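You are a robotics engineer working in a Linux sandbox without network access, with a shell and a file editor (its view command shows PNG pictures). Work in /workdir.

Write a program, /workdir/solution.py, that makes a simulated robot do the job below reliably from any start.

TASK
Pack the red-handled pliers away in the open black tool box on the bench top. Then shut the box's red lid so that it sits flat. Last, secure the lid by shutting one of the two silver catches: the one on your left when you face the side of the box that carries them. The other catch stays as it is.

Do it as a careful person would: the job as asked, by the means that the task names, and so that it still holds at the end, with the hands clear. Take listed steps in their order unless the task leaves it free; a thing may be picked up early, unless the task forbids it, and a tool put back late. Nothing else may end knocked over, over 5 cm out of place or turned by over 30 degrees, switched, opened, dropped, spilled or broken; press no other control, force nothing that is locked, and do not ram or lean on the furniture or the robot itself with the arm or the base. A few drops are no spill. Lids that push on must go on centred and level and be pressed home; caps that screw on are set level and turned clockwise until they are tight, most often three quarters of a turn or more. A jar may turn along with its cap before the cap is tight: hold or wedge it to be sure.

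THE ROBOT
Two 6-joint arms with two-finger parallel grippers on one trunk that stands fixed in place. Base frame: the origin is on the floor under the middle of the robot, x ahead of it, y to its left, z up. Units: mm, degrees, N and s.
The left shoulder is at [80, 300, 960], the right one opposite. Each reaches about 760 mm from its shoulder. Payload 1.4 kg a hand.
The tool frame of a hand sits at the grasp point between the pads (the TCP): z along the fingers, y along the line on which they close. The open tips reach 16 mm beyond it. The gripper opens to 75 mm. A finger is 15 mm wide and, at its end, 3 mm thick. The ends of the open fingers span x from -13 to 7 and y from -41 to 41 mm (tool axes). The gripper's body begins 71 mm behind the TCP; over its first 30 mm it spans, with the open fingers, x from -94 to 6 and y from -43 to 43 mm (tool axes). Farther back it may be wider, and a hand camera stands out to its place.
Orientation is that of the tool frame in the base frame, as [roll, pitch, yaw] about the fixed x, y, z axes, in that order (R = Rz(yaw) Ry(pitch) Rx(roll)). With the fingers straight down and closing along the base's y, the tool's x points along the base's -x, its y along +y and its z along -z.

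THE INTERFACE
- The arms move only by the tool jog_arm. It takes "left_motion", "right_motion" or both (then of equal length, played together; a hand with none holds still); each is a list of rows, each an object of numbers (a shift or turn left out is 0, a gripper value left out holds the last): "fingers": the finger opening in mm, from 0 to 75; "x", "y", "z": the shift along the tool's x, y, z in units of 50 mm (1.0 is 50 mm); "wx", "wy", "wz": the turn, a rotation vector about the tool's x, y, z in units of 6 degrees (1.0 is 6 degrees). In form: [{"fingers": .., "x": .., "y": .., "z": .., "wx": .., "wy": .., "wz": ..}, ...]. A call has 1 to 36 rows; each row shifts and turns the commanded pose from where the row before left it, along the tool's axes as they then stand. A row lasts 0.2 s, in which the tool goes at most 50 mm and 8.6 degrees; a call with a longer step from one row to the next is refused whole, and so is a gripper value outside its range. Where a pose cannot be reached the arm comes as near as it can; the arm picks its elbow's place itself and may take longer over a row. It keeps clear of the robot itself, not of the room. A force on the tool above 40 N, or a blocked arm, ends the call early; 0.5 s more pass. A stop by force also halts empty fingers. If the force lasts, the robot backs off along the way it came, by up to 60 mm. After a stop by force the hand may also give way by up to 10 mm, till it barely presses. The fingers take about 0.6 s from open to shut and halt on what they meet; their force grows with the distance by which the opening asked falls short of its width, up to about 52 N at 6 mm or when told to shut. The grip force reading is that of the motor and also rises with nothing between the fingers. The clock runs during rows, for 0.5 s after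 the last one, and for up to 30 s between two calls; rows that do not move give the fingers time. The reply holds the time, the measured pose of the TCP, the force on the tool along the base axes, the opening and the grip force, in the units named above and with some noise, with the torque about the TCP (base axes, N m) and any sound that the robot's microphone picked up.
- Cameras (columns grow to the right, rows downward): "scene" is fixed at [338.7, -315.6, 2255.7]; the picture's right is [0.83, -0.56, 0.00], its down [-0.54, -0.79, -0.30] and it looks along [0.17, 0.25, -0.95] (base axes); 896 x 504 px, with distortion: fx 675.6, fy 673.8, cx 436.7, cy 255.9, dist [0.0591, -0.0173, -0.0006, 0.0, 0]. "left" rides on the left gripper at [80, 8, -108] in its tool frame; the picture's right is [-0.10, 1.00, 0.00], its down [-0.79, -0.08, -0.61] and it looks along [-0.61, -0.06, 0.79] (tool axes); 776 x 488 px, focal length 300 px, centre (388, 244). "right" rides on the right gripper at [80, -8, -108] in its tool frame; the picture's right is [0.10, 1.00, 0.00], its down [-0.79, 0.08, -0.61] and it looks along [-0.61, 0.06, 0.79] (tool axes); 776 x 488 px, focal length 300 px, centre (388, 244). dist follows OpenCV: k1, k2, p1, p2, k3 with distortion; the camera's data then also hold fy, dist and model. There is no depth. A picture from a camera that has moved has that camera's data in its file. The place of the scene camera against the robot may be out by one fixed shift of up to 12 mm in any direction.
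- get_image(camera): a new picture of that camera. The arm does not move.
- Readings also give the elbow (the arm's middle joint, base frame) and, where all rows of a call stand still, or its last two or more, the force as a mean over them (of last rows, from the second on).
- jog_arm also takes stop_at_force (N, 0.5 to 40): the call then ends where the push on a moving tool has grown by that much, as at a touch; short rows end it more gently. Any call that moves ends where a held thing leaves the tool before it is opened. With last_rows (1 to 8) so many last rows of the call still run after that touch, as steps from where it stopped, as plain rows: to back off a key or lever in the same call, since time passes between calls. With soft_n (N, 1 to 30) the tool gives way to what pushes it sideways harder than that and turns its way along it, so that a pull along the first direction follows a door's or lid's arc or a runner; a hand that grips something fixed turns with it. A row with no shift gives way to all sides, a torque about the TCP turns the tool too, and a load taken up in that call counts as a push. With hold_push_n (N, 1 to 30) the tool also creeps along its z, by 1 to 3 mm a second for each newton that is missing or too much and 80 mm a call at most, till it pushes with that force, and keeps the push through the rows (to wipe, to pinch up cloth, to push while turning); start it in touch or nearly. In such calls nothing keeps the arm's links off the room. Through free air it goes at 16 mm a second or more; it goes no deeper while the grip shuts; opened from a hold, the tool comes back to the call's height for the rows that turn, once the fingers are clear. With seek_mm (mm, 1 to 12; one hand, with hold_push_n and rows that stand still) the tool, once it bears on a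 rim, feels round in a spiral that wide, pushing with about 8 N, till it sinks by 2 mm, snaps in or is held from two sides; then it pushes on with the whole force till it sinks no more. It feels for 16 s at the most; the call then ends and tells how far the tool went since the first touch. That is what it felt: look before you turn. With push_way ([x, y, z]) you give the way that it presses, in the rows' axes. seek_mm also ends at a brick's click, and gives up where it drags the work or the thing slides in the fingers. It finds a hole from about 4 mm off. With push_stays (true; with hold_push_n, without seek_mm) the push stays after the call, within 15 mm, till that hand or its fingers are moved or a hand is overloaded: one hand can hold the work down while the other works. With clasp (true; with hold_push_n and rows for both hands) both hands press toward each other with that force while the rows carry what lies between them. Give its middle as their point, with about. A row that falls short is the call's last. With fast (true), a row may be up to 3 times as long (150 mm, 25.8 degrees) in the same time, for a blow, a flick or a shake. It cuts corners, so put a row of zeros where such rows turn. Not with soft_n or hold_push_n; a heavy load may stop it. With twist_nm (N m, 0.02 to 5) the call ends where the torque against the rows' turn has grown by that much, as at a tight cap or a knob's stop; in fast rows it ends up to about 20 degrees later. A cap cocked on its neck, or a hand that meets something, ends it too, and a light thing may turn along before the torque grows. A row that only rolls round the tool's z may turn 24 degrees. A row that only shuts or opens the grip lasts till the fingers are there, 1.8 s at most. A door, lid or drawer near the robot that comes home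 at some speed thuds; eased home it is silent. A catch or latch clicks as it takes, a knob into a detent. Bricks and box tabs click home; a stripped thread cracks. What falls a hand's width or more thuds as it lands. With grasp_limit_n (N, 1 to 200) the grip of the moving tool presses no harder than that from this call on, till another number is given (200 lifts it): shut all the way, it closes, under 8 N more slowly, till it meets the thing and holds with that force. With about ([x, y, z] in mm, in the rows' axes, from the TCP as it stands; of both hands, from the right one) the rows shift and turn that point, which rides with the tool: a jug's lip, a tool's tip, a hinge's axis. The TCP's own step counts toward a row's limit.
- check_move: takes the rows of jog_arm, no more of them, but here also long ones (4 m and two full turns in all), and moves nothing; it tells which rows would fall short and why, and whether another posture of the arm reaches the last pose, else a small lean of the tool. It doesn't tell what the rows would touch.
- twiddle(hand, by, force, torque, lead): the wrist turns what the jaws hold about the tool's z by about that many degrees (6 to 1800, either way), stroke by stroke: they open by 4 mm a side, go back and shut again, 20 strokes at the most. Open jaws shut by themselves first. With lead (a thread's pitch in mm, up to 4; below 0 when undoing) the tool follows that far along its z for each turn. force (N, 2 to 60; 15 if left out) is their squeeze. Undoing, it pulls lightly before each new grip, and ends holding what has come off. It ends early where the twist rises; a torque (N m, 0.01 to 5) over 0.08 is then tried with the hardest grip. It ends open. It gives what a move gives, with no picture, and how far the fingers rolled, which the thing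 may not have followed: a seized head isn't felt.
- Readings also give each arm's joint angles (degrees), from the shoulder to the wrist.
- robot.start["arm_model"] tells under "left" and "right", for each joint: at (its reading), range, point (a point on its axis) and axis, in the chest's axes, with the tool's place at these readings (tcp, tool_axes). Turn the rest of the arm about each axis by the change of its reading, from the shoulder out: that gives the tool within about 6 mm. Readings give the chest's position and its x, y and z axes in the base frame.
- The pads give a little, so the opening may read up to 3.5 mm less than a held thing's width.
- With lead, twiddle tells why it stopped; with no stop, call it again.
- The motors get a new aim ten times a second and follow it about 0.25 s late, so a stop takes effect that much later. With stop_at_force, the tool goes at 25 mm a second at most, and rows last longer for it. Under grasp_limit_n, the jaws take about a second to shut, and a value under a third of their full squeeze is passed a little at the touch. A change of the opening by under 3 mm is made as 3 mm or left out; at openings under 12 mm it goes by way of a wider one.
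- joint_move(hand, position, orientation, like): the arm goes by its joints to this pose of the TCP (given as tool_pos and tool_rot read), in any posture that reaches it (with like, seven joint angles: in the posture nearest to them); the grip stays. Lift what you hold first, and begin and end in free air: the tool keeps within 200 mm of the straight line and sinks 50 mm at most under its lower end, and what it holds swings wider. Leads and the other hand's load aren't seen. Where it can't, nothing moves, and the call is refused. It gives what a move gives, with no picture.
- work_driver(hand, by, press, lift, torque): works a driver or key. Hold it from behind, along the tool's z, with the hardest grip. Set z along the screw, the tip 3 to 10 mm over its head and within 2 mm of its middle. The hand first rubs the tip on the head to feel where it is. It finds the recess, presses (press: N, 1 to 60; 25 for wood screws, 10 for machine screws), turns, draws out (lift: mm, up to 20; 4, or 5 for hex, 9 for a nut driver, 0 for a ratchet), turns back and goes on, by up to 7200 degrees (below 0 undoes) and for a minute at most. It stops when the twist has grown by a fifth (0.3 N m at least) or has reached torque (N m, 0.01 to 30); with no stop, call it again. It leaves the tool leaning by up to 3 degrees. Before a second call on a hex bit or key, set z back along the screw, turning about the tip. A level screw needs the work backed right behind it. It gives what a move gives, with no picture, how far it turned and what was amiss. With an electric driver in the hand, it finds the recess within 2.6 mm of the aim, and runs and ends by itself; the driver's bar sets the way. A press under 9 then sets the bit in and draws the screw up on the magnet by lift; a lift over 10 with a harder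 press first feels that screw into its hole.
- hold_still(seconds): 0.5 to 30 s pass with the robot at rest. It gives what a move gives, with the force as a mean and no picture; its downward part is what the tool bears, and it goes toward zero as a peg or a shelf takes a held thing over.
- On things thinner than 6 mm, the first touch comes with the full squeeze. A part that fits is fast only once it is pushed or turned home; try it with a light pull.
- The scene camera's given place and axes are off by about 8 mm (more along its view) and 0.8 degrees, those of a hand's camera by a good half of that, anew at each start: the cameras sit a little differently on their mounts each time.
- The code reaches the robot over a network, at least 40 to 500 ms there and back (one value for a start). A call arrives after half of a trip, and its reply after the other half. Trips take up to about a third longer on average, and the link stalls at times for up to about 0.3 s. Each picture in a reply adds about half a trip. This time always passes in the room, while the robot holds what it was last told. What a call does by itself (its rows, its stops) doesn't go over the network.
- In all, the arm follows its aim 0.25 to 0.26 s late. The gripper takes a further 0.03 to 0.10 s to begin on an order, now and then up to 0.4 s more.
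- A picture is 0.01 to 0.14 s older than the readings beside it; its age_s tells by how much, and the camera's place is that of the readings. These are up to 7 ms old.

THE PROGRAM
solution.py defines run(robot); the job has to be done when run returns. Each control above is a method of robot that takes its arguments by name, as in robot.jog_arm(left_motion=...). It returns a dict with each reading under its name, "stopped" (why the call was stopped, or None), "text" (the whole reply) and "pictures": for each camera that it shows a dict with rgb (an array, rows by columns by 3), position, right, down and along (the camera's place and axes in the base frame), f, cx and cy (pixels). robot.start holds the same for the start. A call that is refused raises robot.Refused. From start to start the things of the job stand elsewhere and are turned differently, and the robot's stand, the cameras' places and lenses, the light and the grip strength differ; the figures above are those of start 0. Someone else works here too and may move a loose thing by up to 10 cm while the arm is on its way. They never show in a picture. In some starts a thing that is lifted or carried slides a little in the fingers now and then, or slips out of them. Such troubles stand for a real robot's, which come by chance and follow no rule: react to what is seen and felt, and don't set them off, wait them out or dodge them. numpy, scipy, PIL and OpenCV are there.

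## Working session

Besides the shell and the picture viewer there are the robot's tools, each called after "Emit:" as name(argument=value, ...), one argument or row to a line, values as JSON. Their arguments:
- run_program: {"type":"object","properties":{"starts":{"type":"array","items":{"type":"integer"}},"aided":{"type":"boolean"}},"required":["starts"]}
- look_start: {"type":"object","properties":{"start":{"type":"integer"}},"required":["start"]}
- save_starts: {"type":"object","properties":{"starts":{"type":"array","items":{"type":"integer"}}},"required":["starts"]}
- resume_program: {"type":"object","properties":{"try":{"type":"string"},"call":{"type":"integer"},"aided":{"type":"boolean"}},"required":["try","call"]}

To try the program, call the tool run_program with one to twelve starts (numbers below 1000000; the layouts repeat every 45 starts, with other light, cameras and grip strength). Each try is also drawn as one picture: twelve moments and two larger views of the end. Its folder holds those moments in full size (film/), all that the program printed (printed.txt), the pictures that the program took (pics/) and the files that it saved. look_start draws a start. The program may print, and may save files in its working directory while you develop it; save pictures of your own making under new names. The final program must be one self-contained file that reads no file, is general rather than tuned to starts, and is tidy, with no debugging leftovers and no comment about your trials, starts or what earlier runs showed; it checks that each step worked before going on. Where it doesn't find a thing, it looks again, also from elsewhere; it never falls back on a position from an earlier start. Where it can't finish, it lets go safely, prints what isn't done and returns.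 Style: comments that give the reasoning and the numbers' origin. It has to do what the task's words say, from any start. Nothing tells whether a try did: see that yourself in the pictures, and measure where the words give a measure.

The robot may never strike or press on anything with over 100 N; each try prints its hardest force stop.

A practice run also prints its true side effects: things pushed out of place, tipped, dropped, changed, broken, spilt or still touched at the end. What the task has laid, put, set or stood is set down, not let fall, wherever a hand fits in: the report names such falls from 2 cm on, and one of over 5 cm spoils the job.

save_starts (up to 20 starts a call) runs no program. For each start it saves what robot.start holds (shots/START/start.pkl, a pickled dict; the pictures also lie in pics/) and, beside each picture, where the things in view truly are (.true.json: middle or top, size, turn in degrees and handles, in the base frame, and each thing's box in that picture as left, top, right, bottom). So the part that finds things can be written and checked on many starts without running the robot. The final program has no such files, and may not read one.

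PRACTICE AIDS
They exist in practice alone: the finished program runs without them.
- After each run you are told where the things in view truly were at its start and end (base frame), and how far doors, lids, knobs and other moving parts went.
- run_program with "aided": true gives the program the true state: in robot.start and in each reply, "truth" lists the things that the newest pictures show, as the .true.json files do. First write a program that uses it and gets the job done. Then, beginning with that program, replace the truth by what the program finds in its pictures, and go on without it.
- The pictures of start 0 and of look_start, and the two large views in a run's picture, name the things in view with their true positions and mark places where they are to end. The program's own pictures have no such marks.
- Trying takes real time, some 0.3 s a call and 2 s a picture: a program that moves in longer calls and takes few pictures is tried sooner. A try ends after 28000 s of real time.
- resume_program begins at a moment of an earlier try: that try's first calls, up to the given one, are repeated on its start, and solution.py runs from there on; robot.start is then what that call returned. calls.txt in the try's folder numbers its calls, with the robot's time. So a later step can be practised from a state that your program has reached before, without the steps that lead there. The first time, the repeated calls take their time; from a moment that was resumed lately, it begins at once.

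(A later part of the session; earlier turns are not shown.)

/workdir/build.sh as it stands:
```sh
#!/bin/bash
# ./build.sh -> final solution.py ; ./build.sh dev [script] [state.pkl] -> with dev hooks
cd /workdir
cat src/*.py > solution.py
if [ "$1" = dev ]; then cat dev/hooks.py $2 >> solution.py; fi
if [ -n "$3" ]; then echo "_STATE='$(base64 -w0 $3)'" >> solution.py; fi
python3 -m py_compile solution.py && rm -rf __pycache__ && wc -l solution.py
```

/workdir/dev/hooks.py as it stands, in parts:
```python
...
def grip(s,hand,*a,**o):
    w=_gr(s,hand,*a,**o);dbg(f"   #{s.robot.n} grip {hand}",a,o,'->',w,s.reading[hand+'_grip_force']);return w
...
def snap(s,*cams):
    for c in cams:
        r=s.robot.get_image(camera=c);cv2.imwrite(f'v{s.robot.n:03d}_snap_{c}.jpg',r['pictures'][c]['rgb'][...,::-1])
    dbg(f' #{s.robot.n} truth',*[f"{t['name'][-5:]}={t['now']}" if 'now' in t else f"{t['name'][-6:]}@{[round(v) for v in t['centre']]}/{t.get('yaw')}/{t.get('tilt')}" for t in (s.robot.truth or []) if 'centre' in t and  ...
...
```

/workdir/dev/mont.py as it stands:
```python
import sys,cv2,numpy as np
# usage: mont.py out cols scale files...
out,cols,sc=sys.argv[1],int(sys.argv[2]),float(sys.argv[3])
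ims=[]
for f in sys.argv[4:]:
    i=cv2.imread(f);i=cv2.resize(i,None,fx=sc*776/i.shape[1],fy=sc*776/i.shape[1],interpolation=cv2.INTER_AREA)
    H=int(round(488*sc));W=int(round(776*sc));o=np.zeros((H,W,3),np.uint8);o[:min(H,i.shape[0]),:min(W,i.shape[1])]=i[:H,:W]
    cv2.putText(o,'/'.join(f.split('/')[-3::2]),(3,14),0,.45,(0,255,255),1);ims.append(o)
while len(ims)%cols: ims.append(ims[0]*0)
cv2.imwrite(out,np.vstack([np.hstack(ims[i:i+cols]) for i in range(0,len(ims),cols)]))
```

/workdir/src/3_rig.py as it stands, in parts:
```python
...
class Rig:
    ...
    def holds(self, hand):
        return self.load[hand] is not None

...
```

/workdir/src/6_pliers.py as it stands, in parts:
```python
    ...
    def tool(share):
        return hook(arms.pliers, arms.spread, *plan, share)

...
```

```bash
cd /workdir && cat dev/hooks.py; cat lg.sh ev.sh pl.sh
```

```text
# ======== DEV ONLY
import threading as _th,os as _os,pickle as _pk,time as _time
_t=_th.Timer(1500,lambda:(print('WATCHDOG',flush=True),_os._exit(3)));_t.daemon=True;_t.start()
np.set_printoptions(precision=1,suppress=True,linewidth=220)
def dbg(*a):
    with open('dbg.txt','a') as f: print(*a,file=f)
def _extra(l): return [x for x in l['text'].split('\n') if x and not x.startswith(('stops so far','clock','left_','right_','chest','left joints','right joints','stopped'))]
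class _Count:
    def __init__(s,r): s._r=r;s.start=r.start;s.n=0;s.truth=r.start.get('truth');s.np=0
    def __getattr__(s,k):
        f=getattr(s._r,k)
        if k=='Refused': return f
        def g(**kw):
            s.n+=1;r=f(**kw)
            if 'truth' in r and r['truth']: s.truth=r['truth']
            return r
        return g
_ri=Rig.__init__
def _init(s,robot): _ri(s,_Count(robot))
Rig.__init__=_init
_jog=Rig.jog
def jog(s,mo,**o):
    ok=_jog(s,mo,**o);l=s.reading
    if not ok or _extra(l): dbg(f"   #{s.robot.n} {list(mo)} STOP/TEXT",l['stopped'],_extra(l))
    return ok
Rig.jog=jog
_fol=Rig.follow
def follow(s,hand,path,pace=30,push=(0,0,0),**o):
    ok=_fol(s,hand,path,pace,push,**o);l=s.reading;T=s.arm(hand).tool(path[-1])
    dbg(f"   #{s.robot.n} t={l['clock']:.0f} {hand[0]} to",T[:3,3],'err',s.tool(hand)[:3,3]-T[:3,3],'dq',s.angles(hand)-path[-1],'F',l[hand+'_wrist_force'],'w',l[hand+'_width'],'' if not np.any(push) else ('push',np.round(np.reshape(push,(-1,3))[-1]).tolist()))
    return ok
Rig.follow=follow
_gr=Rig.grip
def grip(s,hand,*a,**o):
    w=_gr(s,hand,*a,**o);dbg(f"   #{s.robot.n} grip {hand}",a,o,'->',w,s.reading[hand+'_grip_force']);return w
Rig.grip=grip
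def _overlay(view,match):
    im=(255*(np.clip(view.rgb[...,::-1],0,255)/255.)**.75).astype(np.uint8);hid=view.hidden>0;im[hid]=im[hid]*.8+(40,0,0)
    if match is not None:
        P,o,k=match.visible()
        if len(P):
            P=match.bend(match.d,P);u=view.pixels(carry(match.place(match.d),P));n=unit(view.pixels(carry(match.place(match.d),P+o))-u);off,st=match.edges(u,n,k,2)
            for a,b,c in zip(u,off,st): cv2.circle(im,tuple((a*16).astype(int).tolist()),20,(0,255,0) if abs(b)<1.6 and c>.15 else (255,0,255) if c>.15 else (0,255,255),-1,cv2.LINE_AA,4)
    return im
_ms=[]
_ob=Belief.observe
def observe(s,*a,**k):
    m,b=_ob(s,*a,**k);_ms.append((m,b));return m,b
Belief.observe=observe
def _taken(s):
    t=[m for m,b in _ms if b is s.belief];return t[0] if t else (max([m for m,b in _ms],key=lambda m:m.found) if _ms else None)
_lk=Sight.look
def look(s,camera,*a,**k):
    _ms.clear();T0=s.tool(camera) if camera in SIDE else np.eye(4);B0=s.box
    v=_lk(s,camera,*a,**k);m=_taken(s);T1=s.tool(camera) if camera in SIDE else np.eye(4)
    dbg(f" #{s.robot.n} look {camera}",v.has_box,m and (int(m.found),m.seen,m.d),'tries',len(_ms),'box',s.belief.x[BOX],'tcp-in-box moved',(inverse(s.box)@T1)[:3,3]-(inverse(B0)@T0)[:3,3],*((s.belief.x[OFFSETS[camera]],s.belief.x[SHOULDER[camera]]) if camera in SIDE else ()))
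    cv2.imwrite(f'v{s.robot.n:03d}_{camera}.jpg',_overlay(v,m));return v
Sight.look=look
_fp=Sight.find_pliers
def find_pliers(s,view,*a,**k):
    _ms.clear();ok=_fp(s,view,*a,**k);m=_taken(s)
    dbg(f" #{s.robot.n} pliers",ok,m and (int(m.found),m.seen),'tries',len(_ms),s.belief.x[PLIERS],round(s.spread),[(t['centre'],t['yaw']) for t in (s.robot.truth or []) if t['name']=='pliers'])
    cv2.imwrite(f'v{s.robot.n:03d}_pliers.jpg',_overlay(view,m));return ok
Sight.find_pliers=find_pliers
_lm=Rig.learn_mount
def learn_mount(s,hand,views):
    _ms.clear();ok=_lm(s,hand,views);m=_taken(s);dbg(' mount',hand,ok,int(m.found),m.seen,s.belief.x[MOUNT[hand]]);return ok
Rig.learn_mount=learn_mount
def snap(s,*cams):
    for c in cams:
        r=s.robot.get_image(camera=c);cv2.imwrite(f'v{s.robot.n:03d}_snap_{c}.jpg',r['pictures'][c]['rgb'][...,::-1])
    dbg(f' #{s.robot.n} truth',*[f"{t['name'][-5:]}={t['now']}" if 'now' in t else f"{t['name'][-6:]}@{[round(v) for v in t['centre']]}/{t.get('yaw')}/{t.get('tilt')}" for t in (s.robot.truth or []) if 'centre' in t and 'right' not in t['name'] and ('box' in t['name'] or 'pliers' in t['name'])])
_st=Rig.settle
def settle(s,hand,tool,*a):
    n=s.robot.n;_st(s,hand,tool,*a);dbg(f'   #{s.robot.n} settle {s.robot.n-n}x err',s.tool(hand)[:3,3]-tool[:3,3])
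Rig.settle=settle
def keep(s,**extra):
    d={k:v for k,v in s.__dict__.items() if k not in('robot','belief')};d['reading']={k:v for k,v in s.reading.items() if k!='pictures'}
    _pk.dump((d,s.belief.x,s.belief.covariance,extra),open(f'state_{s.robot.n}.pkl','wb'));dbg('  KEPT',s.robot.n)
def resume(cls,robot):
    import base64
    d,x,c,extra=_pk.loads(base64.b64decode(_STATE));s=cls.__new__(cls);s.__dict__.update(d);s.belief=Belief(x,c);s.robot=_Count(robot);return s,extra

_fl=Sight.fit_lid
def fit_lid(s,camera):
    _ms.clear();ok=_fl(s,camera);dbg(f' #{s.robot.n} fit_lid',ok,s.lid,[(int(m.found),m.seen) for m,b in _ms],s.belief.x[BOX]);m=_taken(s);cv2.imwrite(f'v{s.robot.n:03d}_lid.jpg',_overlay(m.view,m));return ok
Sight.fit_lid=fit_lid
def _wrap(name):
    f=globals()[name]
    def g(arms,*a,**k):
        if name in('pick_up','nudge','hand_over','lay_down','take_lid'): keep(arms)
        dbg('==',name,f'#{arms.robot.n}',*[x if np.ndim(x)<2 else '' for x in (a if name!='nudge' else a[0])]);r=f(arms,*a,**k)
        if arms.robot.truth: snap(arms,'scene')
        return r
    globals()[name]=g
for _n in ('take_lid','lower_lid','raise_catch','press_catch','shut_catch','hold_box','nudge','pick_up','hand_over','lay_down'):
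    if _n in globals(): _wrap(_n)

_sq=Rig.squeeze
def squeeze(s,forces):
    ok=_sq(s,forces);dbg(f'   #{s.robot.n} squeeze',*[(h,round(float(length(f))),carry(inverse(s.box)@s.tool(h),[(0,0,16)])[0]) for h,f in forces.items()]);return ok
Rig.squeeze=squeeze

_sl=see_load
def see_load(arms):
    _ms.clear();L=arms.load['right'];ok=_sl(arms);m=_taken(arms);dbg(f' #{arms.robot.n} see_load',m.good,int(m.found),m.seen,[int(x.found) for x,_ in _ms],'moved',difference(L,arms.load['right']),'pliers at',(arms.tool('right')@arms.load['right'])[:3,3])
    cv2.imwrite(f'v{arms.robot.n:03d}_load.jpg',_overlay(m.view,m))
    if arms.robot.truth: snap(arms,'scene')
    return ok
_ss=see_swing
def see_swing(arms,hand):
    L=arms.load[hand];ms=[];M0=Match.__init__
    def mi(s,*a): M0(s,*a);ms.append(s)
    Match.__init__=mi
    try: ok=_ss(arms,hand)
    finally: Match.__init__=M0
    b=max(ms[:-1],key=lambda m:m.found*m.share);dbg(f' #{arms.robot.n} see_swing',hand,ok,'best',int(b.found),b.seen,'as is',int(ms[-1].found),ms[-1].seen,'moved',difference(inverse(L)@PAD,inverse(arms.load[hand])@PAD))
    cv2.imwrite(f'v{arms.robot.n:03d}_swing.jpg',_overlay(b.view,b if ok else ms[-1]));return ok
see_load.__name__='see_load'
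for _n in ('plan_landing',):
    def _w(f=globals()[_n],n=_n):
        def g(*a):
            r=f(*a)
            import inspect
            if 'rate_lays' not in [x.function for x in inspect.stack()[:4]]: dbg('  ',n,a[1],round(float(r[1]),1),'points',len(r[0]),'steep',round(np.degrees(np.arcsin(abs((a[0].arm(a[1]).tool(r[0][0])@a[0].load[a[1]])[2,0])))),'tilt',[round(np.degrees(np.arccos(-T[2,2]))) for T in a[0].arm(a[1]).tool(r[0][[0,-1]])])
            return r
        return g
    globals()[_n]=_w()

_at=attempt
def attempt(arms,step,*more):
    t=_at(arms,step,*more)
    if t: dbg('TROUBLE',step.__name__,t);print('trouble:',t)
    return t
_fa=Rig.fix_aim
def fix_aim(s,hand): _fa(s,hand);dbg(f'   #{s.robot.n} fix_aim',hand,not s.astray[hand])
Rig.fix_aim=fix_aim
STEPS=[(globals()[f.__name__] if f.__name__!='g' else f,n) for f,n in STEPS]
#!/bin/bash
# lg.sh run [width] : a whole log, compact
grep -v "KEPT\|settle 0x" /workdir/runs/$1/dbg.txt | sed -e 's/dq \[[^]]*\]//' -e 's/array//g' -e 's/np.float64//' -e 's/  */ /g' -e 's/, (\[[^]]*\]))/)/' -e 's/tcp-in-box //' -e 's/ x lid=105.0 catch=90.0//' -e 's/\.0\([],) ]\)/\1/g' -e 's/; the commanded pose is now the measured one//' | cut -c1-${2:-120}
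#!/bin/bash
# ev.sh 037 : events of all starts of a run
for r in /workdir/runs/$1_*; do echo "== $(basename $r): $(grep -h "^==" $r/dbg.txt | awk '{printf "%s ", $2}' | sed -e 's/take_lid lower_lid/LID/g' -e 's/shut_catch hold_box raise_catch press_catch/CATCH/g')"; grep -h "TROUBLE\|STOP/TEXT" $r/dbg.txt | grep -v "None \['heard: \(thud\|click\)'\]" | sed -e 's/; the commanded pose is now the measured one//' -e 's/STOP.TEXT//' | cut -c1-${2:-170} | head -${3:-8}; grep -h " pliers " $r/dbg.txt | tail -1 | cut -c1-120; done
#!/bin/bash
# pl.sh run : the pliers part of a log
f=/workdir/runs/$1/dbg.txt; a=$(grep -n -m1 " pliers " $f | cut -d: -f1); n=$(grep -n -m1 "== take_lid" $f | cut -d: -f1)
sed -n "${a:-1},${n:-\$}p" $f | grep -v "KEPT\|settle 0x" | sed -e 's/dq \[[^]]*\]//' -e 's/array//g' -e 's/np.float64//' -e 's/  */ /g' -e 's/, (\[[^]]*\]))/)/' -e 's/tcp-in-box //' -e 's/ x lid=105.0 catch=90.0//' -e 's/\.0\([],) ]\)/\1/g' | cut -c1-${2:-130}
```

```bash
cd /workdir && cat > dev/x61.py <<'EOF'
_ss2=see_swing;_done=[]
def _pz(arms):
    snap(arms,'scene');t=[t for t in (arms.robot.truth or []) if t['name']=='pliers'];return t[0]['centre'][2] if t else None
def see_swing(arms,hand):
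    import inspect
    where='hand_over' if 'hand_over' in [f.function for f in inspect.stack()[:4]] else 'lay'
    if where not in _done:
        _done.append(where);z0=_pz(arms);h0=arms.tool(hand)[2,3]
        for force in (16,12,9,7,5,4):
            arms.grip(hand,0,force);z=_pz(arms)
            if not arms.holds(hand) or z is None or z0 is None or z0-z-(h0-arms.tool(hand)[2,3])>18: break
        arms.grip(hand,0);snap(arms,'scene')
        if not arms.holds(hand): return True
    return _ss2(arms,hand)
STEPS=STEPS[:2]
EOF
./build.sh dev dev/x61.py && timeout 500 python3 dev/sim.py 15 2>&1 | tail -5
```

```text
1943 solution.py
15 dry ok 8.7
```

Emit:
run_program(
  starts=[15,2,14],
  aided=true,
)

```text
start 15: the program ran to its end; ended at 121 s after 50 calls; force stops 0; side effects: pliers was dropped, not set down; pliers was let fall 27 cm into its place; picture: runs/047_start15/film.png
truly, at the start (base frame, mm): pliers middle [670.0, -211.0, 868.0], turned -120.0 degrees; tool box top [710.0, -2.0, 863.0], turned 0.0 degrees; tool box lid middle [710.0, 173.0, 1078.0], turned to 105.0 degrees (shut 0.0, open 105.0); tool box left catch middle [598.0, -145.0, 939.0], turned to 90.0 degrees (shut 0.0, open 90.0); rubber mallet middle [650.0, 450.0, 889.0], turned -80.0 degrees; oily hose clamp middle [680.0, -476.0, 866.0], turned 0.0 degrees; oily hose clamp middle [680.0, -606.0, 866.0], turned 0.0 degrees; tool box middle [710.0, -2.0, 921.0], turned 0.0 degrees
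truly, at the end (base frame, mm): pliers middle [679.0, -21.0, 872.0], turned -145.0 degrees; tool box top [710.0, -2.0, 863.0], turned 0.0 degrees; tool box lid middle [710.0, 174.0, 1078.0], turned to 105.0 degrees (shut 0.0, open 105.0); tool box left catch middle [598.0, -145.0, 939.0], turned to 90.0 degrees (shut 0.0, open 90.0); rubber mallet middle [650.0, 450.0, 889.0], turned -80.0 degrees
truly, parts that move: tool box lid turns from 0 (shut) to 105 (open) degrees: 105 at the start, 105 to 105 on the way, 105 at the end; tool box left catch turns from 0 (shut) to 90 (open) degrees: 90 at the start, 90 to 90 on the way, 90 at the end; tool box right catch turns from 0 (shut) to 90 (open) degrees: 90 at the start, 90 to 90 on the way, 90 at the end

start 2: the program ran to its end; ended at 144 s after 61 calls; force stops 0; side effects: pliers was dropped, not set down; pliers was let fall 22 cm into its place; picture: runs/047_start2/film.png
truly, at the start (base frame, mm): pliers middle [691.0, -287.0, 868.0], turned -6.0 degrees; tool box top [692.0, -43.0, 863.0], turned 10.0 degrees; tool box lid middle [663.0, 130.0, 1078.0], turned to 105.0 degrees (shut 0.0, open 105.0); tool box left catch middle [605.0, -203.0, 939.0], turned to 90.0 degrees (shut 0.0, open 90.0); rubber mallet middle [650.0, 350.0, 889.0], turned -80.0 degrees; tool box middle [692.0, -43.0, 921.0], turned 10.0 degrees; oily hose clamp middle [680.0, -576.0, 866.0], turned 0.0 degrees; vice screw bar middle [465.0, 700.0, 906.0], turned to -0.0 degrees (shut 0.0, open 200.0); vice jaw middle [540.0, 700.0, 930.0], slid to -0.0 (shut 0.0, open 80.0)
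truly, at the end (base frame, mm): pliers middle [647.0, -40.0, 872.0], turned 10.0 degrees; tool box top [692.0, -43.0, 863.0], turned 10.0 degrees; tool box lid middle [663.0, 130.0, 1078.0], turned to 105.0 degrees (shut 0.0, open 105.0); tool box left catch middle [605.0, -203.0, 939.0], turned to 90.0 degrees (shut 0.0, open 90.0); rubber mallet middle [650.0, 350.0, 889.0], turned -80.0 degrees; vice screw bar middle [465.0, 700.0, 906.0], turned to -0.0 degrees (shut 0.0, open 200.0)
truly, parts that move: tool box lid turns from 0 (shut) to 105 (open) degrees: 105 at the start, 105 to 105 on the way, 105 at the end; tool box left catch turns from 0 (shut) to 90 (open) degrees: 90 at the start, 90 to 90 on the way, 90 at the end; vice screw bar turns from 0 (shut) to 200 (open) degrees: -0 at the start, -0 to -0 on the way, -0 at the end; vice jaw slides from 0 (shut) to 80 (open) mm: -0 at the start, -0 to -0 on the way, -0 at the end; tool box right catch turns from 0 (shut) to 90 (open) degrees: 90 at the start, 90 to 90 on the way, 90 at the end

start 14: the program ran to its end; ended at 490 s after 226 calls; force stops 0; side effects: none; picture: runs/047_start14/film.png
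truly, at the start (base frame, mm): pliers middle [585.0, -245.0, 868.0], turned -61.0 degrees; tool box top [723.0, 64.0, 863.0], turned 2.0 degrees; tool box lid middle [717.0, 239.0, 1078.0], turned to 105.0 degrees (shut 0.0, open 105.0); tool box left catch middle [616.0, -82.0, 939.0], turned to 90.0 degrees (shut 0.0, open 90.0); rubber mallet middle [650.0, 500.0, 889.0], turned -80.0 degrees; oily hose clamp middle [680.0, -426.0, 866.0], turned 0.0 degrees; oily hose clamp middle [680.0, -556.0, 866.0], turned 0.0 degrees; tool box middle [723.0, 64.0, 921.0], turned 2.0 degrees
truly, at the end (base frame, mm): pliers middle [715.0, 25.0, 872.0], turned -27.0 degrees; tool box top [723.0, 64.0, 863.0], turned 2.0 degrees; tool box lid middle [717.0, 239.0, 1078.0], turned to 105.0 degrees (shut 0.0, open 105.0); tool box left catch middle [616.0, -82.0, 939.0], turned to 90.0 degrees (shut 0.0, open 90.0); rubber mallet middle [650.0, 500.0, 889.0], turned -80.0 degrees
truly, parts that move: tool box lid turns from 0 (shut) to 105 (open) degrees: 105 at the start, 105 to 105 on the way, 105 at the end; tool box left catch turns from 0 (shut) to 90 (open) degrees: 90 at the start, 90 to 90 on the way, 90 at the end; tool box right catch turns from 0 (shut) to 90 (open) degrees: 90 at the start, 90 to 90 on the way, 90 at the end; ultrasonic bath timer knob turns from 0 (shut) to 270 (open) degrees: 0 at the start, 0 to 0 on the way, 0 at the end
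```

```bash
cd /workdir && ./lg.sh 047_start15 | tail -24; echo; ./lg.sh 047_start2 | tail -22
```

```text
 #32 t=87 r to [ 634.3 -278.8 912.2] err [-2.2 -0.1 -8.6] F [-1.3, 2.1, -5] w 24.1 
 #33 truth pliers@[665, -214, 887]/-123.0/1 ol box@[710, -2, 921]/0.0/0
 plan_landing right 22 points 1 steep 3 tilt [55, 55]
== lay_down #33 right 
 plan_landing right 22 points 1 steep 3 tilt [55, 55]
 #34 t=94 r to [ 676.2 3.5 1137.1] err [-1.7 -0.9 -1.2] F [-2.5, -0.9, -2.8] w 23.5 
 #35 truth pliers@[732, 0, 1151]/155.0/55 ol box@[710, -2, 921]/0.0/0
 #36 grip right (0, 16) {} -> 23.7 17.7
 #37 truth pliers@[732, -1, 1152]/155.0/55 ol box@[710, -2, 921]/0.0/0
 #38 grip right (0, 12) {} -> 23.9 11.1
 #39 truth pliers@[732, 0, 1152]/155.0/55 ol box@[710, -2, 921]/0.0/0
 #40 grip right (0, 9) {} -> 23.9 10.9
 #41 truth pliers@[732, 0, 1152]/155.0/54 ol box@[710, -2, 921]/0.0/0
 #42 ['right'] STOP/TEXT stopped in row 3 (right hand): the held thing left the tool ['heard: thud']
 #42 grip right (0, 7) {} -> 9.9 0.0
 #43 truth pliers@[679, -21, 872]/-145.0/179 ol box@[710, -2, 921]/0.0/0
 #44 grip right (0,) {} -> 0 4.9
 #45 truth pliers@[679, -21, 872]/-145.0/179 ol box@[710, -2, 921]/0.0/0
 #46 truth pliers@[679, -21, 872]/-145.0/179 ol box@[710, -2, 921]/0.0/0
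 #47 fix_aim right True
 #48 t=112 r to [ 529.1 -5.2 1086.5] err [ 0.3 -0.8 -3.9] F [5.4, 4.6, 0.9] w 0 
 #49 look right True (36, 61) tries 1 box [706.1 -10.6 -0.7] moved [-0.9 0.7 -1.8] [-0.4 -0. 0.1 4.2 1.1 -2.8] [ 8.1 1.4
 #49 pliers True (70, 92) tries 16 [ 674.3 -28.4 -143.3] 5 [([679, -21, 872], -145)]
 #50 t=121 r to [ 270. -340. 1010.] err [-2.3 0.4 0.5] F [2.4, 0.4, 2.3] w 0 

 #45 t=114 r to [ 645.1 -303.5 881.5] err [-0.5 0.1 -0.5] F [5.7, 0.3, 5.7] w 74.8 ('push', [0, 0, -2])
 #46 grip right (0,) {} -> 53.4 57.1
 #47 t=118 r to [ 638.8 -303.8 914.1] err [-4.2 -0.9 -9.4] F [0, -0.1, -5.4] w 53.4 
 #48 truth pliers@[669, -323, 888]/-4.0/1 ol box@[692, -43, 921]/10.0/0
 plan_landing right 20.9 points 1 steep 3 tilt [47, 47]
== lay_down #48 right 
 plan_landing right 20.9 points 1 steep 3 tilt [47, 47]
 #49 t=126 r to [ 672.3 -26. 1111.2] err [-1.8 -0.6 1. ] F [2.8, 0, 0.7] w 53.4 
 #50 truth pliers@[711, -48, 1114]/-17.0/46 ol box@[692, -43, 921]/10.0/0
 #51 grip right (0, 16) {} -> 53.7 18.4
 #52 truth pliers@[711, -47, 1113]/-17.0/46 ol box@[692, -43, 921]/10.0/0
 #53 ['right'] STOP/TEXT stopped in row 3 (right hand): the held thing left the tool ['heard: thud']
 #53 grip right (0, 12) {} -> 36.7 0.1
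 #54 truth pliers@[647, -40, 872]/10.0/1 ol box@[692, -43, 921]/10.0/0
 #55 grip right (0,) {} -> 0 43.8
 #56 truth pliers@[647, -40, 872]/10.0/1 ol box@[692, -43, 921]/10.0/0
 #57 truth pliers@[647, -40, 872]/10.0/1 ol box@[692, -43, 921]/10.0/0
 #58 fix_aim right True
 #59 t=137 r to [ 557.9 -112.1 1102.6] err [-0.4 0.8 -0.4] F [-1.3, 0.8, -1.9] w 0 
 #60 look right True (84, 94) tries 1 box [692. -33.9 10. ] moved [-4.7 -0.9 1.6] [ 0.2 -0.1 0. 2.3 -2.4 -2.2] [ 3.6 -1.
 #60 pliers True (65, 92) tries 16 [641.4 -18.7 7.3] 6 [([647, -40, 872], 10)]
 #61 t=144 r to [ 270. -340. 1010.] err [-1.7 -1.2 0. ] F [2.5, 0.1, 1.8] w 0 
```

```bash
cd /workdir && ./lg.sh 047_start14 110 | grep -v " look \| settle " | sed -n '14,200p' | sed -e 's/ ol box@.*//' -e 's/F \[[^]]*\]//' | cut -c1-100
```

```text
 mount right True 70 72 [ 1.7 -4.3 -10.3 0. 0.1 -0. ]
 #21 t=58 r to [ 270. -340. 1010.] err [-1.8 0.5 -1.3]  w 75 
 #22 pliers True (76, 92) tries 8 [ 604.5 -230.8 299.7] 0 [([585, -245, 868], -61)]
 #23 t=64 r to [ 530. -196.8 998.2] err [1.4 0. 0.5]  w 75 
 #24 pliers True (81, 92) tries 1 [ 604.7 -232.1 299.9] 0 [([585, -245, 868], -61)]
== pick_up #24 [49. 0. 38. 10.]
 #25 grip right ((50.016700049661694),) {} -> 50 0.0
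 #26 t=73 r to [ 617.9 -261.5 912.2] err [ 2.9 -1.5 5.5]  w 50 
 #27 pliers True (64, 86) tries 17 [ 618.9 -264.3 329.1] 9 [([597, -287, 868], -25)]
 #28 truth pliers@[597, -287, 868]/-25.0/1
 #29 t=81 r to [ 547.7 -219.2 992.8] err [ 0.7 -0.6 -4.8]  w 50 
 #30 pliers True (80, 92) tries 1 [ 616.3 -267.2 330.2] 11 [([597, -287, 868], -25)]
== pick_up #30 [49. 0. 38. 0.]
 #31 grip right ((50.55389593481901),) {} -> 50 0.0
 #32 t=88 r to [ 644.1 -283.1 912.5] err [0.6 0.9 1.7]  w 50 
 #33 pliers True (53, 69) tries 17 [ 628.1 -266. 329.7] 9 [([597, -287, 868], -25)]
 #34 t=92 r to [ 655.8 -282.2 912.5] err [ 0.6 -0.5 3.5]  w 50 
 #36 t=96 r to [ 664.3 -287.2 873.9] err [-0.9 1.7 3.5]  w 50 
 #37 t=98 r to [ 663.3 -285.5 877.3] err [-0.4 0.3 -0.3]  w 50 ('push', [0, 0, -2])
 #38 grip right (0,) {} -> 23.2 58.0
 #39 t=102 r to [ 655.8 -282.2 912.5] err [ 2.2 -1.1 -7.6]  w 23.2 
 #40 truth pliers@[590, -283, 894]/-29.0/1
 plan_landing right -4.9 points 1 steep 2 tilt [49, 49]
== hand_over #40 180 
 #41 grip left (75,) {} -> 75 0.0
 #42 t=111 r to [ 684.9 -175.6 1023.1] err [ 1.7 -2.7 2.5]  w 23.2 
 #43 t=117 l to [ 604.5 -78.6 1087.1] err [0.1 1.6 2.3]  w 75 
 #44 truth pliers@[621, -189, 1032]/4.0/97
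 #45 grip right (0, 16) {} -> 23.6 20.1
 #46 truth pliers@[622, -188, 1035]/5.0/97
 #47 grip right (0, 12) {} -> 23.8 12.1
 #48 truth pliers@[622, -188, 1033]/5.0/97
 #49 grip right (0, 9) {} -> 23.8 12.7
 #50 truth pliers@[622, -188, 1033]/5.0/97
 #51 grip right (0, 7) {} -> 23.9 7.2
 #52 truth pliers@[621, -188, 1033]/5.0/97
 #53 grip right (0, 5) {} -> 23.9 6.4
 #54 truth pliers@[621, -187, 1033]/5.0/97
 #55 grip right (0, 4) {} -> 23.9 7.0
 #56 truth pliers@[621, -187, 1033]/5.0/97
 #57 grip right (0,) {} -> 23.4 55.6
 #58 truth pliers@[621, -187, 1033]/5.0/97
 #59 see_swing right False best 44 54 as is 37 55 moved [ 0. 0. 0. 0. -0. 0.]
 #60 see_load True 62 87 [62, 67, 67] moved [-2.1 -0.8 0.4 0.1 -0.2 2.5] pliers at [ 642.4 -177.7 10
 #61 truth pliers@[621, -187, 1033]/5.0/97
 #62 t=135 l to [ 559.6 -132.4 1073.9] err [0.6 0.1 0.8]  w 75 
 #63 t=137 l to [ 583.4 -156. 1063.7] err [-0.5 1.2 1.6]  w 75 
 #64 t=139 l to [ 607.3 -179.6 1053.8] err [-0.1 1.3 2.8]  w 75 
 #65 grip left (0,) {} -> 53.8 59.2
 #66 t=142 l to [ 606.9 -179.1 1054.7] err [-0.2 0.4 1.5]  w 53.8 
 #67 t=144 r to [ 684.5 -177. 1028.3] err [ 0.9 0.2 -0.2]  w 23.4 
 #68 grip right (75,) {} -> 75 0.0
 #69 t=149 r to [ 656.4 -228.6 1036.7] err [ 2.3 -0. -7.4]  w 75 
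 #70 t=154 r to [ 270. -340. 1010.] err [0.1 0.6 0.2]  w 75 
 #71 truth pliers@[622, -187, 1033]/5.0/97
 plan_landing left 19.5 points 1 steep 10 tilt [50, 50]
== lay_down #71 left 
 plan_landing left 19.5 points 1 steep 10 tilt [50, 50]
 #72 t=162 l to [ 699.2 67. 1115.1] err [-1. -0.6 -3.2]  w 53.8 
 #73 truth pliers@[713, 46, 1128]/-23.0/147
 #74 grip left (0, 16) {} -> 54.1 20.6
 #75 truth pliers@[713, 47, 1127]/-23.0/147
 #76 grip left (0, 12) {} -> 54.5 13.8
 #77 truth pliers@[706, 56, 1079]/-9.0/124
 #78 grip left (0,) {} -> 53.8 55.7
 #79 truth pliers@[706, 56, 1079]/-9.0/124
 #80 see_swing left False best 32 72 as is 18 71 moved [-0. 0. -0. -0. 0. -0.]
 #82 t=170 l to [ 699.3 67.3 1115.1] err [-0.5 0.2 -4.2]  w 53.8 
 #84 t=174 l to [ 707.7 64.3 1071.8] err [-1.1 0.1 7. ]  w 53.8 
 #85 t=176 l to [ 713.1 62.5 1027.9] err [-1.3 -0.5 5.8]  w 53.8 
 #86 t=178 l to [715.3 62. 983.7] err [ 0.1 -0.5 6. ]  w 53.8 
 #87 t=180 l to [714.4 62.7 939.5] err [ 5.7 -2.3 40.9]  w 53.8 
 #88 t=182 l to [710.3 64.7 895.5] err [17.6 -7.3 84.6]  w 53.8 
 #89 t=187 l to [ 699.3 67.3 1115.1] err [ 2.2 -0.5 -8. ]  w 53.8 
 #90 see_swing left True best 34 66 as is 18 75 moved [ 6.6 -1. -5.9 -0.8 -102.3 0.2]
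 #91 truth pliers@[707, 62, 1074]/-6.0/117
 plan_landing left 4.1 points 7 steep 50 tilt [81, 52]
== lay_down #91 left 
 plan_landing left 4.1 points 7 steep 50 tilt [81, 52]
 #92 t=194 l to [ 682.2 123.7 1122. ] err [ 1.8 -0.1 -7.4]  w 53.8 
 #93 see_swing left False best 20 51 as is 26 66 moved [ 0. 0. -0. -0. -0. 0.]
 #96 t=198 l to [ 682.3 123.5 1122. ] err [ 1.5 -0.2 -7.6]  w 53.8 
 #99 t=203 l to [ 694. 118.8 1092.5] err [-2.9 1.2 11.9]  w 53.8 
 #100 t=205 l to [ 703.5 115.1 1062.4] err [-2.3 2.2 12.1]  w 53.8 
 #101 t=207 l to [ 711. 112.4 1031.8] err [-2. 1.1 13.8]  w 53.8 
 #102 t=209 l to [ 716.4 110.6 1001. ] err [-1.7 0.7 14.3]  w 53.8 
 #103 t=211 l to [719.6 109.8 970.2] err [-0.9 -0. 13.5]  w 53.8 
 #104 t=212 l to [712.1 99.9 950.5] err [ 2.2 0.1 13.7]  w 53.8 
 #105 t=214 l to [705.7 79.5 923. ] err [ 9.3 8.1 41.7]  w 53.8 
 #106 t=217 l to [714.5 61.3 888.3] err [24.2 10.2 74.4]  w 53.8 
 #107 t=223 l to [ 682.3 123.5 1122. ] err [-1. -0.2 0.3]  w 53.8 
 #108 see_swing left False best 26 46 as is 27 65 moved [ 0. 0. -0. -0. -0. 0.]
 #109 truth pliers@[689, 113, 1090]/-14.0/117
== lay_down #109 left 
 plan_landing left 9.5 points 7 steep 55 tilt [87, 44]
 #110 t=232 l to [ 613.6 -147.1 1068.3] err [-0.4 1.9 3.4]  w 53.8 
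 #111 see_swing left False best 32 63 as is 30 66 moved [ 0. 0. -0. -0. -0. 0.]
 #114 t=236 l to [ 613.6 -147.1 1068.3] err [-0.3 1.6 3.4]  w 53.8 
 #115 t=238 l to [ 611.3 -152.3 1048. ] err [0.2 2.1 1.8]  w 53.8 
 #116 t=239 l to [ 608.1 -156.8 1027.8] err [0.2 2.4 1.9]  w 53.8 
 #117 t=241 l to [ 604. -160.4 1007.7] err [0.4 1.5 2.5]  w 53.8 
 #118 t=243 l to [ 599.1 -163.1 987.8] err [0.7 1.7 3.4]  w 53.8 
 #119 t=244 l to [ 593.5 -165. 968.2] err [0.5 2.1 2.4]  w 53.8 
 #120 t=246 l to [ 578.7 -158.5 950.8] err [ 5.2 -0.5 14.7]  w 53.8 
 #121 t=248 l to [ 559.6 -148.1 922.2] err [14.3 -6.4 42.4]  w 53.8 
 #122 t=253 l to [ 613.6 -147.1 1068.3] err [ 0.6 -0.9 -13.6]  w 53.8 
 #123 see_swing left False best 32 73 as is 33 68 moved [ 0. 0. -0. -0. -0. 0.]
 #124 truth pliers@[624, -165, 1026]/-27.0/136
== lay_down #124 left 
 plan_landing left 9.5 points 7 steep 55 tilt [87, 44]
 #125 t=257 l to [ 604.3 -145.4 1068.5] err [ 1.6 0.8 -13.2]  w 53.8 
 #126 see_swing left False best 31 72 as is 32 66 moved [ 0. 0. -0. -0. -0. 0.]
 #129 t=262 l to [ 604.4 -145.5 1068.5] err [ 1.2 1. -13.3]  w 53.8 
 #131 t=265 l to [ 603.6 -150.9 1048.3] err [-1. 1.6 15. ]  w 53.8 
 #132 t=267 l to [ 602.1 -155.6 1028.2] err [-0.6 0.8 13.9]  w 53.8 
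 #133 t=269 l to [ 599.7 -159.6 1008.1] err [-0.5 1.1 13.8]  w 53.8 
 #134 t=270 l to [ 596.6 -162.8 988.1] err [-0.3 0.7 13.9]  w 53.8 
 #135 t=272 l to [ 592.8 -165.2 968.3] err [ 0.3 0.5 13.4]  w 53.8 
 #136 t=274 l to [ 578.7 -158.8 950.8] err [ 2.4 -0.6 6.6]  w 53.8 
 #137 t=276 l to [ 559.5 -148.4 922.1] err [12.6 -7.7 41.3]  w 53.8 
 #138 t=278 l to [ 550.5 -143.4 888. ] err [ 23.7 -13.9 76.5]  w 53.8 
 #139 t=283 l to [ 604.4 -145.5 1068.5] err [-0.9 -0.6 -0.6]  w 53.8 
 #140 see_swing left False best 32 74 as is 33 70 moved [ 0. 0. -0. -0. -0. 0.]
 #141 truth pliers@[617, -165, 1044]/-28.0/146
== lay_down #141 left 
 plan_landing left 9.5 points 7 steep 55 tilt [87, 44]
 #142 t=288 l to [ 604.3 -145.4 1068.5] err [-0.1 1.3 -3.9]  w 53.8 
 #143 see_swing left False best 36 79 as is 32 70 moved [ 0. 0. -0. -0. -0. 0.]
 #146 t=292 l to [ 604.3 -145.4 1068.5] err [-0.5 0.7 -3.1]  w 53.8 
 #147 t=294 l to [ 603.6 -150.8 1048.4] err [0.3 3.1 1.8]  w 53.8 
 #148 t=295 l to [ 602. -155.5 1028.2] err [-1. 1.7 1.7]  w 53.8 
 #149 t=297 l to [ 599.7 -159.5 1008.1] err [-0.4 2.6 1.9]  w 53.8 
 #150 t=298 l to [ 596.6 -162.7 988.2] err [0.7 1.8 1.8]  w 53.8 
 #151 t=300 l to [ 592.8 -165.1 968.4] err [-0.4 2.1 1.7]  w 53.8 
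 #152 t=302 l to [ 578.6 -158.8 950.8] err [ 1.2 1.6 -4.3]  w 53.8 
 #153 t=304 l to [ 559.5 -148.3 922.2] err [11.5 -5.1 30.4]  w 53.8 
 #154 t=306 l to [ 550.5 -143.3 888.1] err [ 19.8 -10.3 62.7]  w 53.6 
 #155 t=312 l to [ 604.3 -145.4 1068.5] err [ -0.2 0.4 -13. ]  w 53.6 
 #156 see_swing left True best 40 73 as is 18 61 moved [-13.8 0.7 -7.8 -0.5 44.7 -0.1]
 #157 truth pliers@[621, -165, 1039]/-27.0/158
== lay_down #157 left 
 plan_landing left 15 points 7 steep 9 tilt [89, 44]
 #158 t=318 l to [ 490.4 -73.7 1044.5] err [ 0.4 2. -5.9]  w 53.6 
 #159 see_swing left False best 35 71 as is 37 73 moved [ 0. 0. 0. 0. -0. -0.]
 #161 t=322 l to [ 490.2 -73.9 1044.5] err [ 0.6 2.3 -6.7]  w 53.6 
 #163 t=326 l to [ 505. -92.8 1018.2] err [-2.4 0.1 3.4]  w 53.6 
 #164 t=328 l to [ 518.1 -109. 990. ] err [-2.4 0.6 4. ]  w 53.6 
 #165 t=329 l to [ 529.3 -122.4 960.1] err [-2.4 -0.6 4.5]  w 53.6 
 #166 t=331 l to [ 538.3 -132.8 928.7] err [-2.5 -0.2 4.1]  w 53.6 
 #167 t=333 l to [ 544.9 -140.2 896.2] err [-1.8 -0.9 6.8]  w 53.6 
 #168 t=335 l to [ 546.6 -141.9 883.7] err [ 4.2 -4.9 25.6]  w 53.6 
 #169 t=337 l to [ 547.3 -142.4 879.8] err [ 12.1 -10.3 45. ]  w 53.6 
 #170 t=341 l to [ 549.9 -143.8 872.9] err [ 14.2 -13.2 58.4]  w 53.4 
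 #171 t=343 l to [ 564.1 -157. 931.3] err [-1.4 0.8 -3.4]  w 53.4 ('push', [0, 0, -4])
 #172 grip left (0, 2) {} -> 54 5.5
 #173 t=347 l to [ 549.9 -143.8 872.9] err [-3.7 -2.8 11.5]  w 53 ('push', [0, 0, -3])
 #174 grip left (71.6,) {} -> 72 0.1
 #175 t=356 l to [ 490.2 -73.9 1044.5] err [ 0.2 -0.6 1.8]  w 72 
 #176 truth pliers@[561, -168, 868]/-28.0/179
 #177 t=366 l to [ 270. 340. 1010.] err [-0.8 0.3 -0.5]  w 72 
 #178 t=370 r to [ 555.5 -234.3 1008.8] err [ 1.6 -0.6 0.2]  w 75 
 #179 pliers True (50, 51) tries 9 [ 570.1 -163.3 333. ] 1 [([561, -168, 868], -28)]
== pick_up #179 [49. 0. 24. 10.]
 #180 grip right ((50.06933244803159),) {} -> 50 0.1
 #181 t=379 r to [ 601.3 -183.5 915.7] err [2.1 1. 3.5]  w 50 
 #182 pliers True (43, 59) tries 17 [ 573.5 -163.8 333. ] 0 [([561, -168, 868], -28)]
 #183 t=383 r to [ 604.7 -184. 915.7] err [ 0.1 -0.6 1.5]  w 50 
 #184 t=386 r to [ 611.6 -184.7 875.3] err [1.3 0. 5.3]  w 50 
 #185 t=387 r to [ 612.9 -184.7 880.6] err [-0.3 -0.1 -0.3]  w 50 ('push', [0, 0, -2])
 #186 grip right (0,) {} -> 23.8 59.0
 #187 t=392 r to [ 604.7 -184. 915.7] err [ 1.9 -1. -8.2]  w 23.8 
 #188 truth pliers@[556, -168, 896]/-30.0/179
 plan_landing right -11.4 points 1 steep 3 tilt [47, 47]
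== hand_over #188 180 
 #189 grip left (75,) {} -> 75 0.1
 #190 t=400 r to [ 630. -202.2 1019.1] err [ 1.1 -0.2 3. ]  w 23.8 
 #191 t=406 l to [ 561.2 -85.9 1092.7] err [0.2 2.2 1. ]  w 75 
 #192 see_swing right False best 31 45 as is 29 43 moved [0. 0. 0. 0. 0. 0.]
 #193 see_load True 65 92 [65, 68, 67] moved [-1. 1. -0.5 -0.2 -0.3 -2.3] pliers at [ 595.7 -187.2 1
 #194 truth pliers@[586, -194, 1054]/-15.0/98
 #195 t=414 l to [ 540.5 -118.2 1090.6] err [0. 2. 0.3]  w 75 
 #196 t=416 l to [ 553.1 -148.5 1077.3] err [-0.3 1.8 0.6]  w 75 
 #197 t=418 l to [ 565.9 -178.6 1064.8] err [0.1 3. 2. ]  w 75 
 #198 grip left (0,) {} -> 53 58.8
 #199 t=422 l to [ 566.8 -176.9 1066.5] err [-0.1 -0.3 1.1]  w 53 
 #200 t=423 r to [ 631.5 -203.9 1021.1] err [ 0.1 -0.8 -0.1]  w 23.8 
 #201 grip right (75,) {} -> 74.7 0.2
```

```bash
cd /workdir && grep -h see_swing runs/04[3-7]_*/dbg.txt | awk '{q=($7>0)?$6*$6/$7:0; a=($11>0)?$10*$10/$11:0; printf "%s %s best %d/%d q=%.1f asis %d/%d q=%.1f\n",$3,$4,$6,$7,q,$10,$11,a}'; ls runs/047_start14/*swing*; cat dev/t62.py; python3 dev/mont.py /tmp/m.png 3 0.6 runs/047_start14/v080_swing.jpg runs/047_start14/v090_swing.jpg runs/047_start14/v093_swing.jpg runs/047_start14/v108_swing.jpg runs/047_start14/v140_swing.jpg runs/047_start14/v156_swing.jpg
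```

```text
right False best 20/33 q=12.1 asis 23/34 q=15.6
right False best 35/78 q=15.7 asis 47/78 q=28.3
left False best 13/22 q=7.7 asis 12/22 q=6.5
right False best 31/78 q=12.3 asis 30/78 q=11.5
left False best 10/29 q=3.4 asis 8/25 q=2.6
right False best 43/81 q=22.8 asis 50/81 q=30.9
left False best 32/46 q=22.3 asis 24/48 q=12.0
right False best 19/29 q=12.4 asis 18/27 q=12.0
right False best 15/27 q=8.3 asis 19/28 q=12.9
right False best 11/49 q=2.5 asis 0/23 q=0.0
right False best 11/78 q=1.6 asis 0/23 q=0.0
right False best 11/53 q=2.3 asis 0/23 q=0.0
right False best 6/53 q=0.7 asis 0/24 q=0.0
right True best 16/39 q=6.6 asis 0/23 q=0.0
right False best 17/28 q=10.3 asis 7/57 q=0.9
right False best 14/28 q=7.0 asis 6/55 q=0.7
right False best 16/23 q=11.1 asis 15/23 q=9.8
right False best 13/28 q=6.0 asis 4/23 q=0.7
right False best 29/78 q=10.8 asis 28/77 q=10.2
left False best 2/29 q=0.1 asis 0/0 q=0.0
right False best 44/54 q=35.9 asis 37/55 q=24.9
left False best 32/72 q=14.2 asis 18/71 q=4.6
left True best 34/66 q=17.5 asis 18/75 q=4.3
left False best 20/51 q=7.8 asis 26/66 q=10.2
left False best 26/46 q=14.7 asis 27/65 q=11.2
left False best 32/63 q=16.3 asis 30/66 q=13.6
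left False best 32/73 q=14.0 asis 33/68 q=16.0
left False best 31/72 q=13.3 asis 32/66 q=15.5
left False best 32/74 q=13.8 asis 33/70 q=15.6
left False best 36/79 q=16.4 asis 32/70 q=14.6
left True best 40/73 q=21.9 asis 18/61 q=5.3
left False best 35/71 q=17.3 asis 37/73 q=18.8
right False best 31/45 q=21.4 asis 29/43 q=19.6
left False best 36/72 q=18.0 asis 33/71 q=15.3
runs/047_start14/v059_swing.jpg
runs/047_start14/v080_swing.jpg
runs/047_start14/v090_swing.jpg
runs/047_start14/v093_swing.jpg
runs/047_start14/v108_swing.jpg
runs/047_start14/v111_swing.jpg
runs/047_start14/v123_swing.jpg
runs/047_start14/v126_swing.jpg
runs/047_start14/v140_swing.jpg
runs/047_start14/v143_swing.jpg
runs/047_start14/v156_swing.jpg
runs/047_start14/v159_swing.jpg
runs/047_start14/v192_swing.jpg
runs/047_start14/v206_swing.jpg
__name__='x';exec(open('/workdir/dev/t60.py').read())
def cases(run):
    L=open(f'/workdir/runs/{run}/dbg.txt').read()
    for m,hand,n in states(run): yield m,hand,pic_path(run,n,hand),n
def extra():
    d,x,c,e=pickle.load(open('/workdir/runs/044_start60/state_0.pkl','rb'))
    for p in sorted(glob.glob('/workdir/runs/044_start60/pics/*right.png')):
        m=Mover.__new__(Mover);m.__dict__.update(pickle.loads(pickle.dumps(d)));m.belief=Belief(x,c);m.robot=Replay();yield m,'right',p,int(os.path.basename(p)[:3])
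def test(run,m,hand,p,n):
    if not os.path.exists(p) or m.load[hand] is None: return
    load_view(m,p);ms=[];M0=Match.__init__;L=m.load[hand];t0=time.time()
    def mi(s,*a): M0(s,*a);ms.append(s)
    Match.__init__=mi;ok=see_swing(m,hand);Match.__init__=M0
    b=max(ms[:-1],key=lambda m:m.found*m.share);cam=m.mount[hand]@displacement(m.belief.x[MOUNT[hand]]);B=cam@b.place(b.d);H=inverse(L)@PAD
    print(run,n,hand[0],round(H[0,3]),'away' if (H[0,0]<0)==(H[0,3]<0) else 'towd',ok,'best',int(b.found),b.seen,'as is',int(ms[-1].found),ms[-1].seen,'turn',difference(L,B)[3:],'pad',(inverse(B)@PAD)[:3,3],round(time.time()-t0,1),flush=True)
    cv2.imwrite(f'/tmp/own/{run}_{n}.jpg',overlay(b.view,b))
for r in sys.argv[1:]:
    if r=='044':
        for c in extra(): test('044',*c)
    else:
        for run in sorted(map(os.path.basename,glob.glob(f'/workdir/runs/{r}*'))):
            for c in cases(run): test(run,*c)
```

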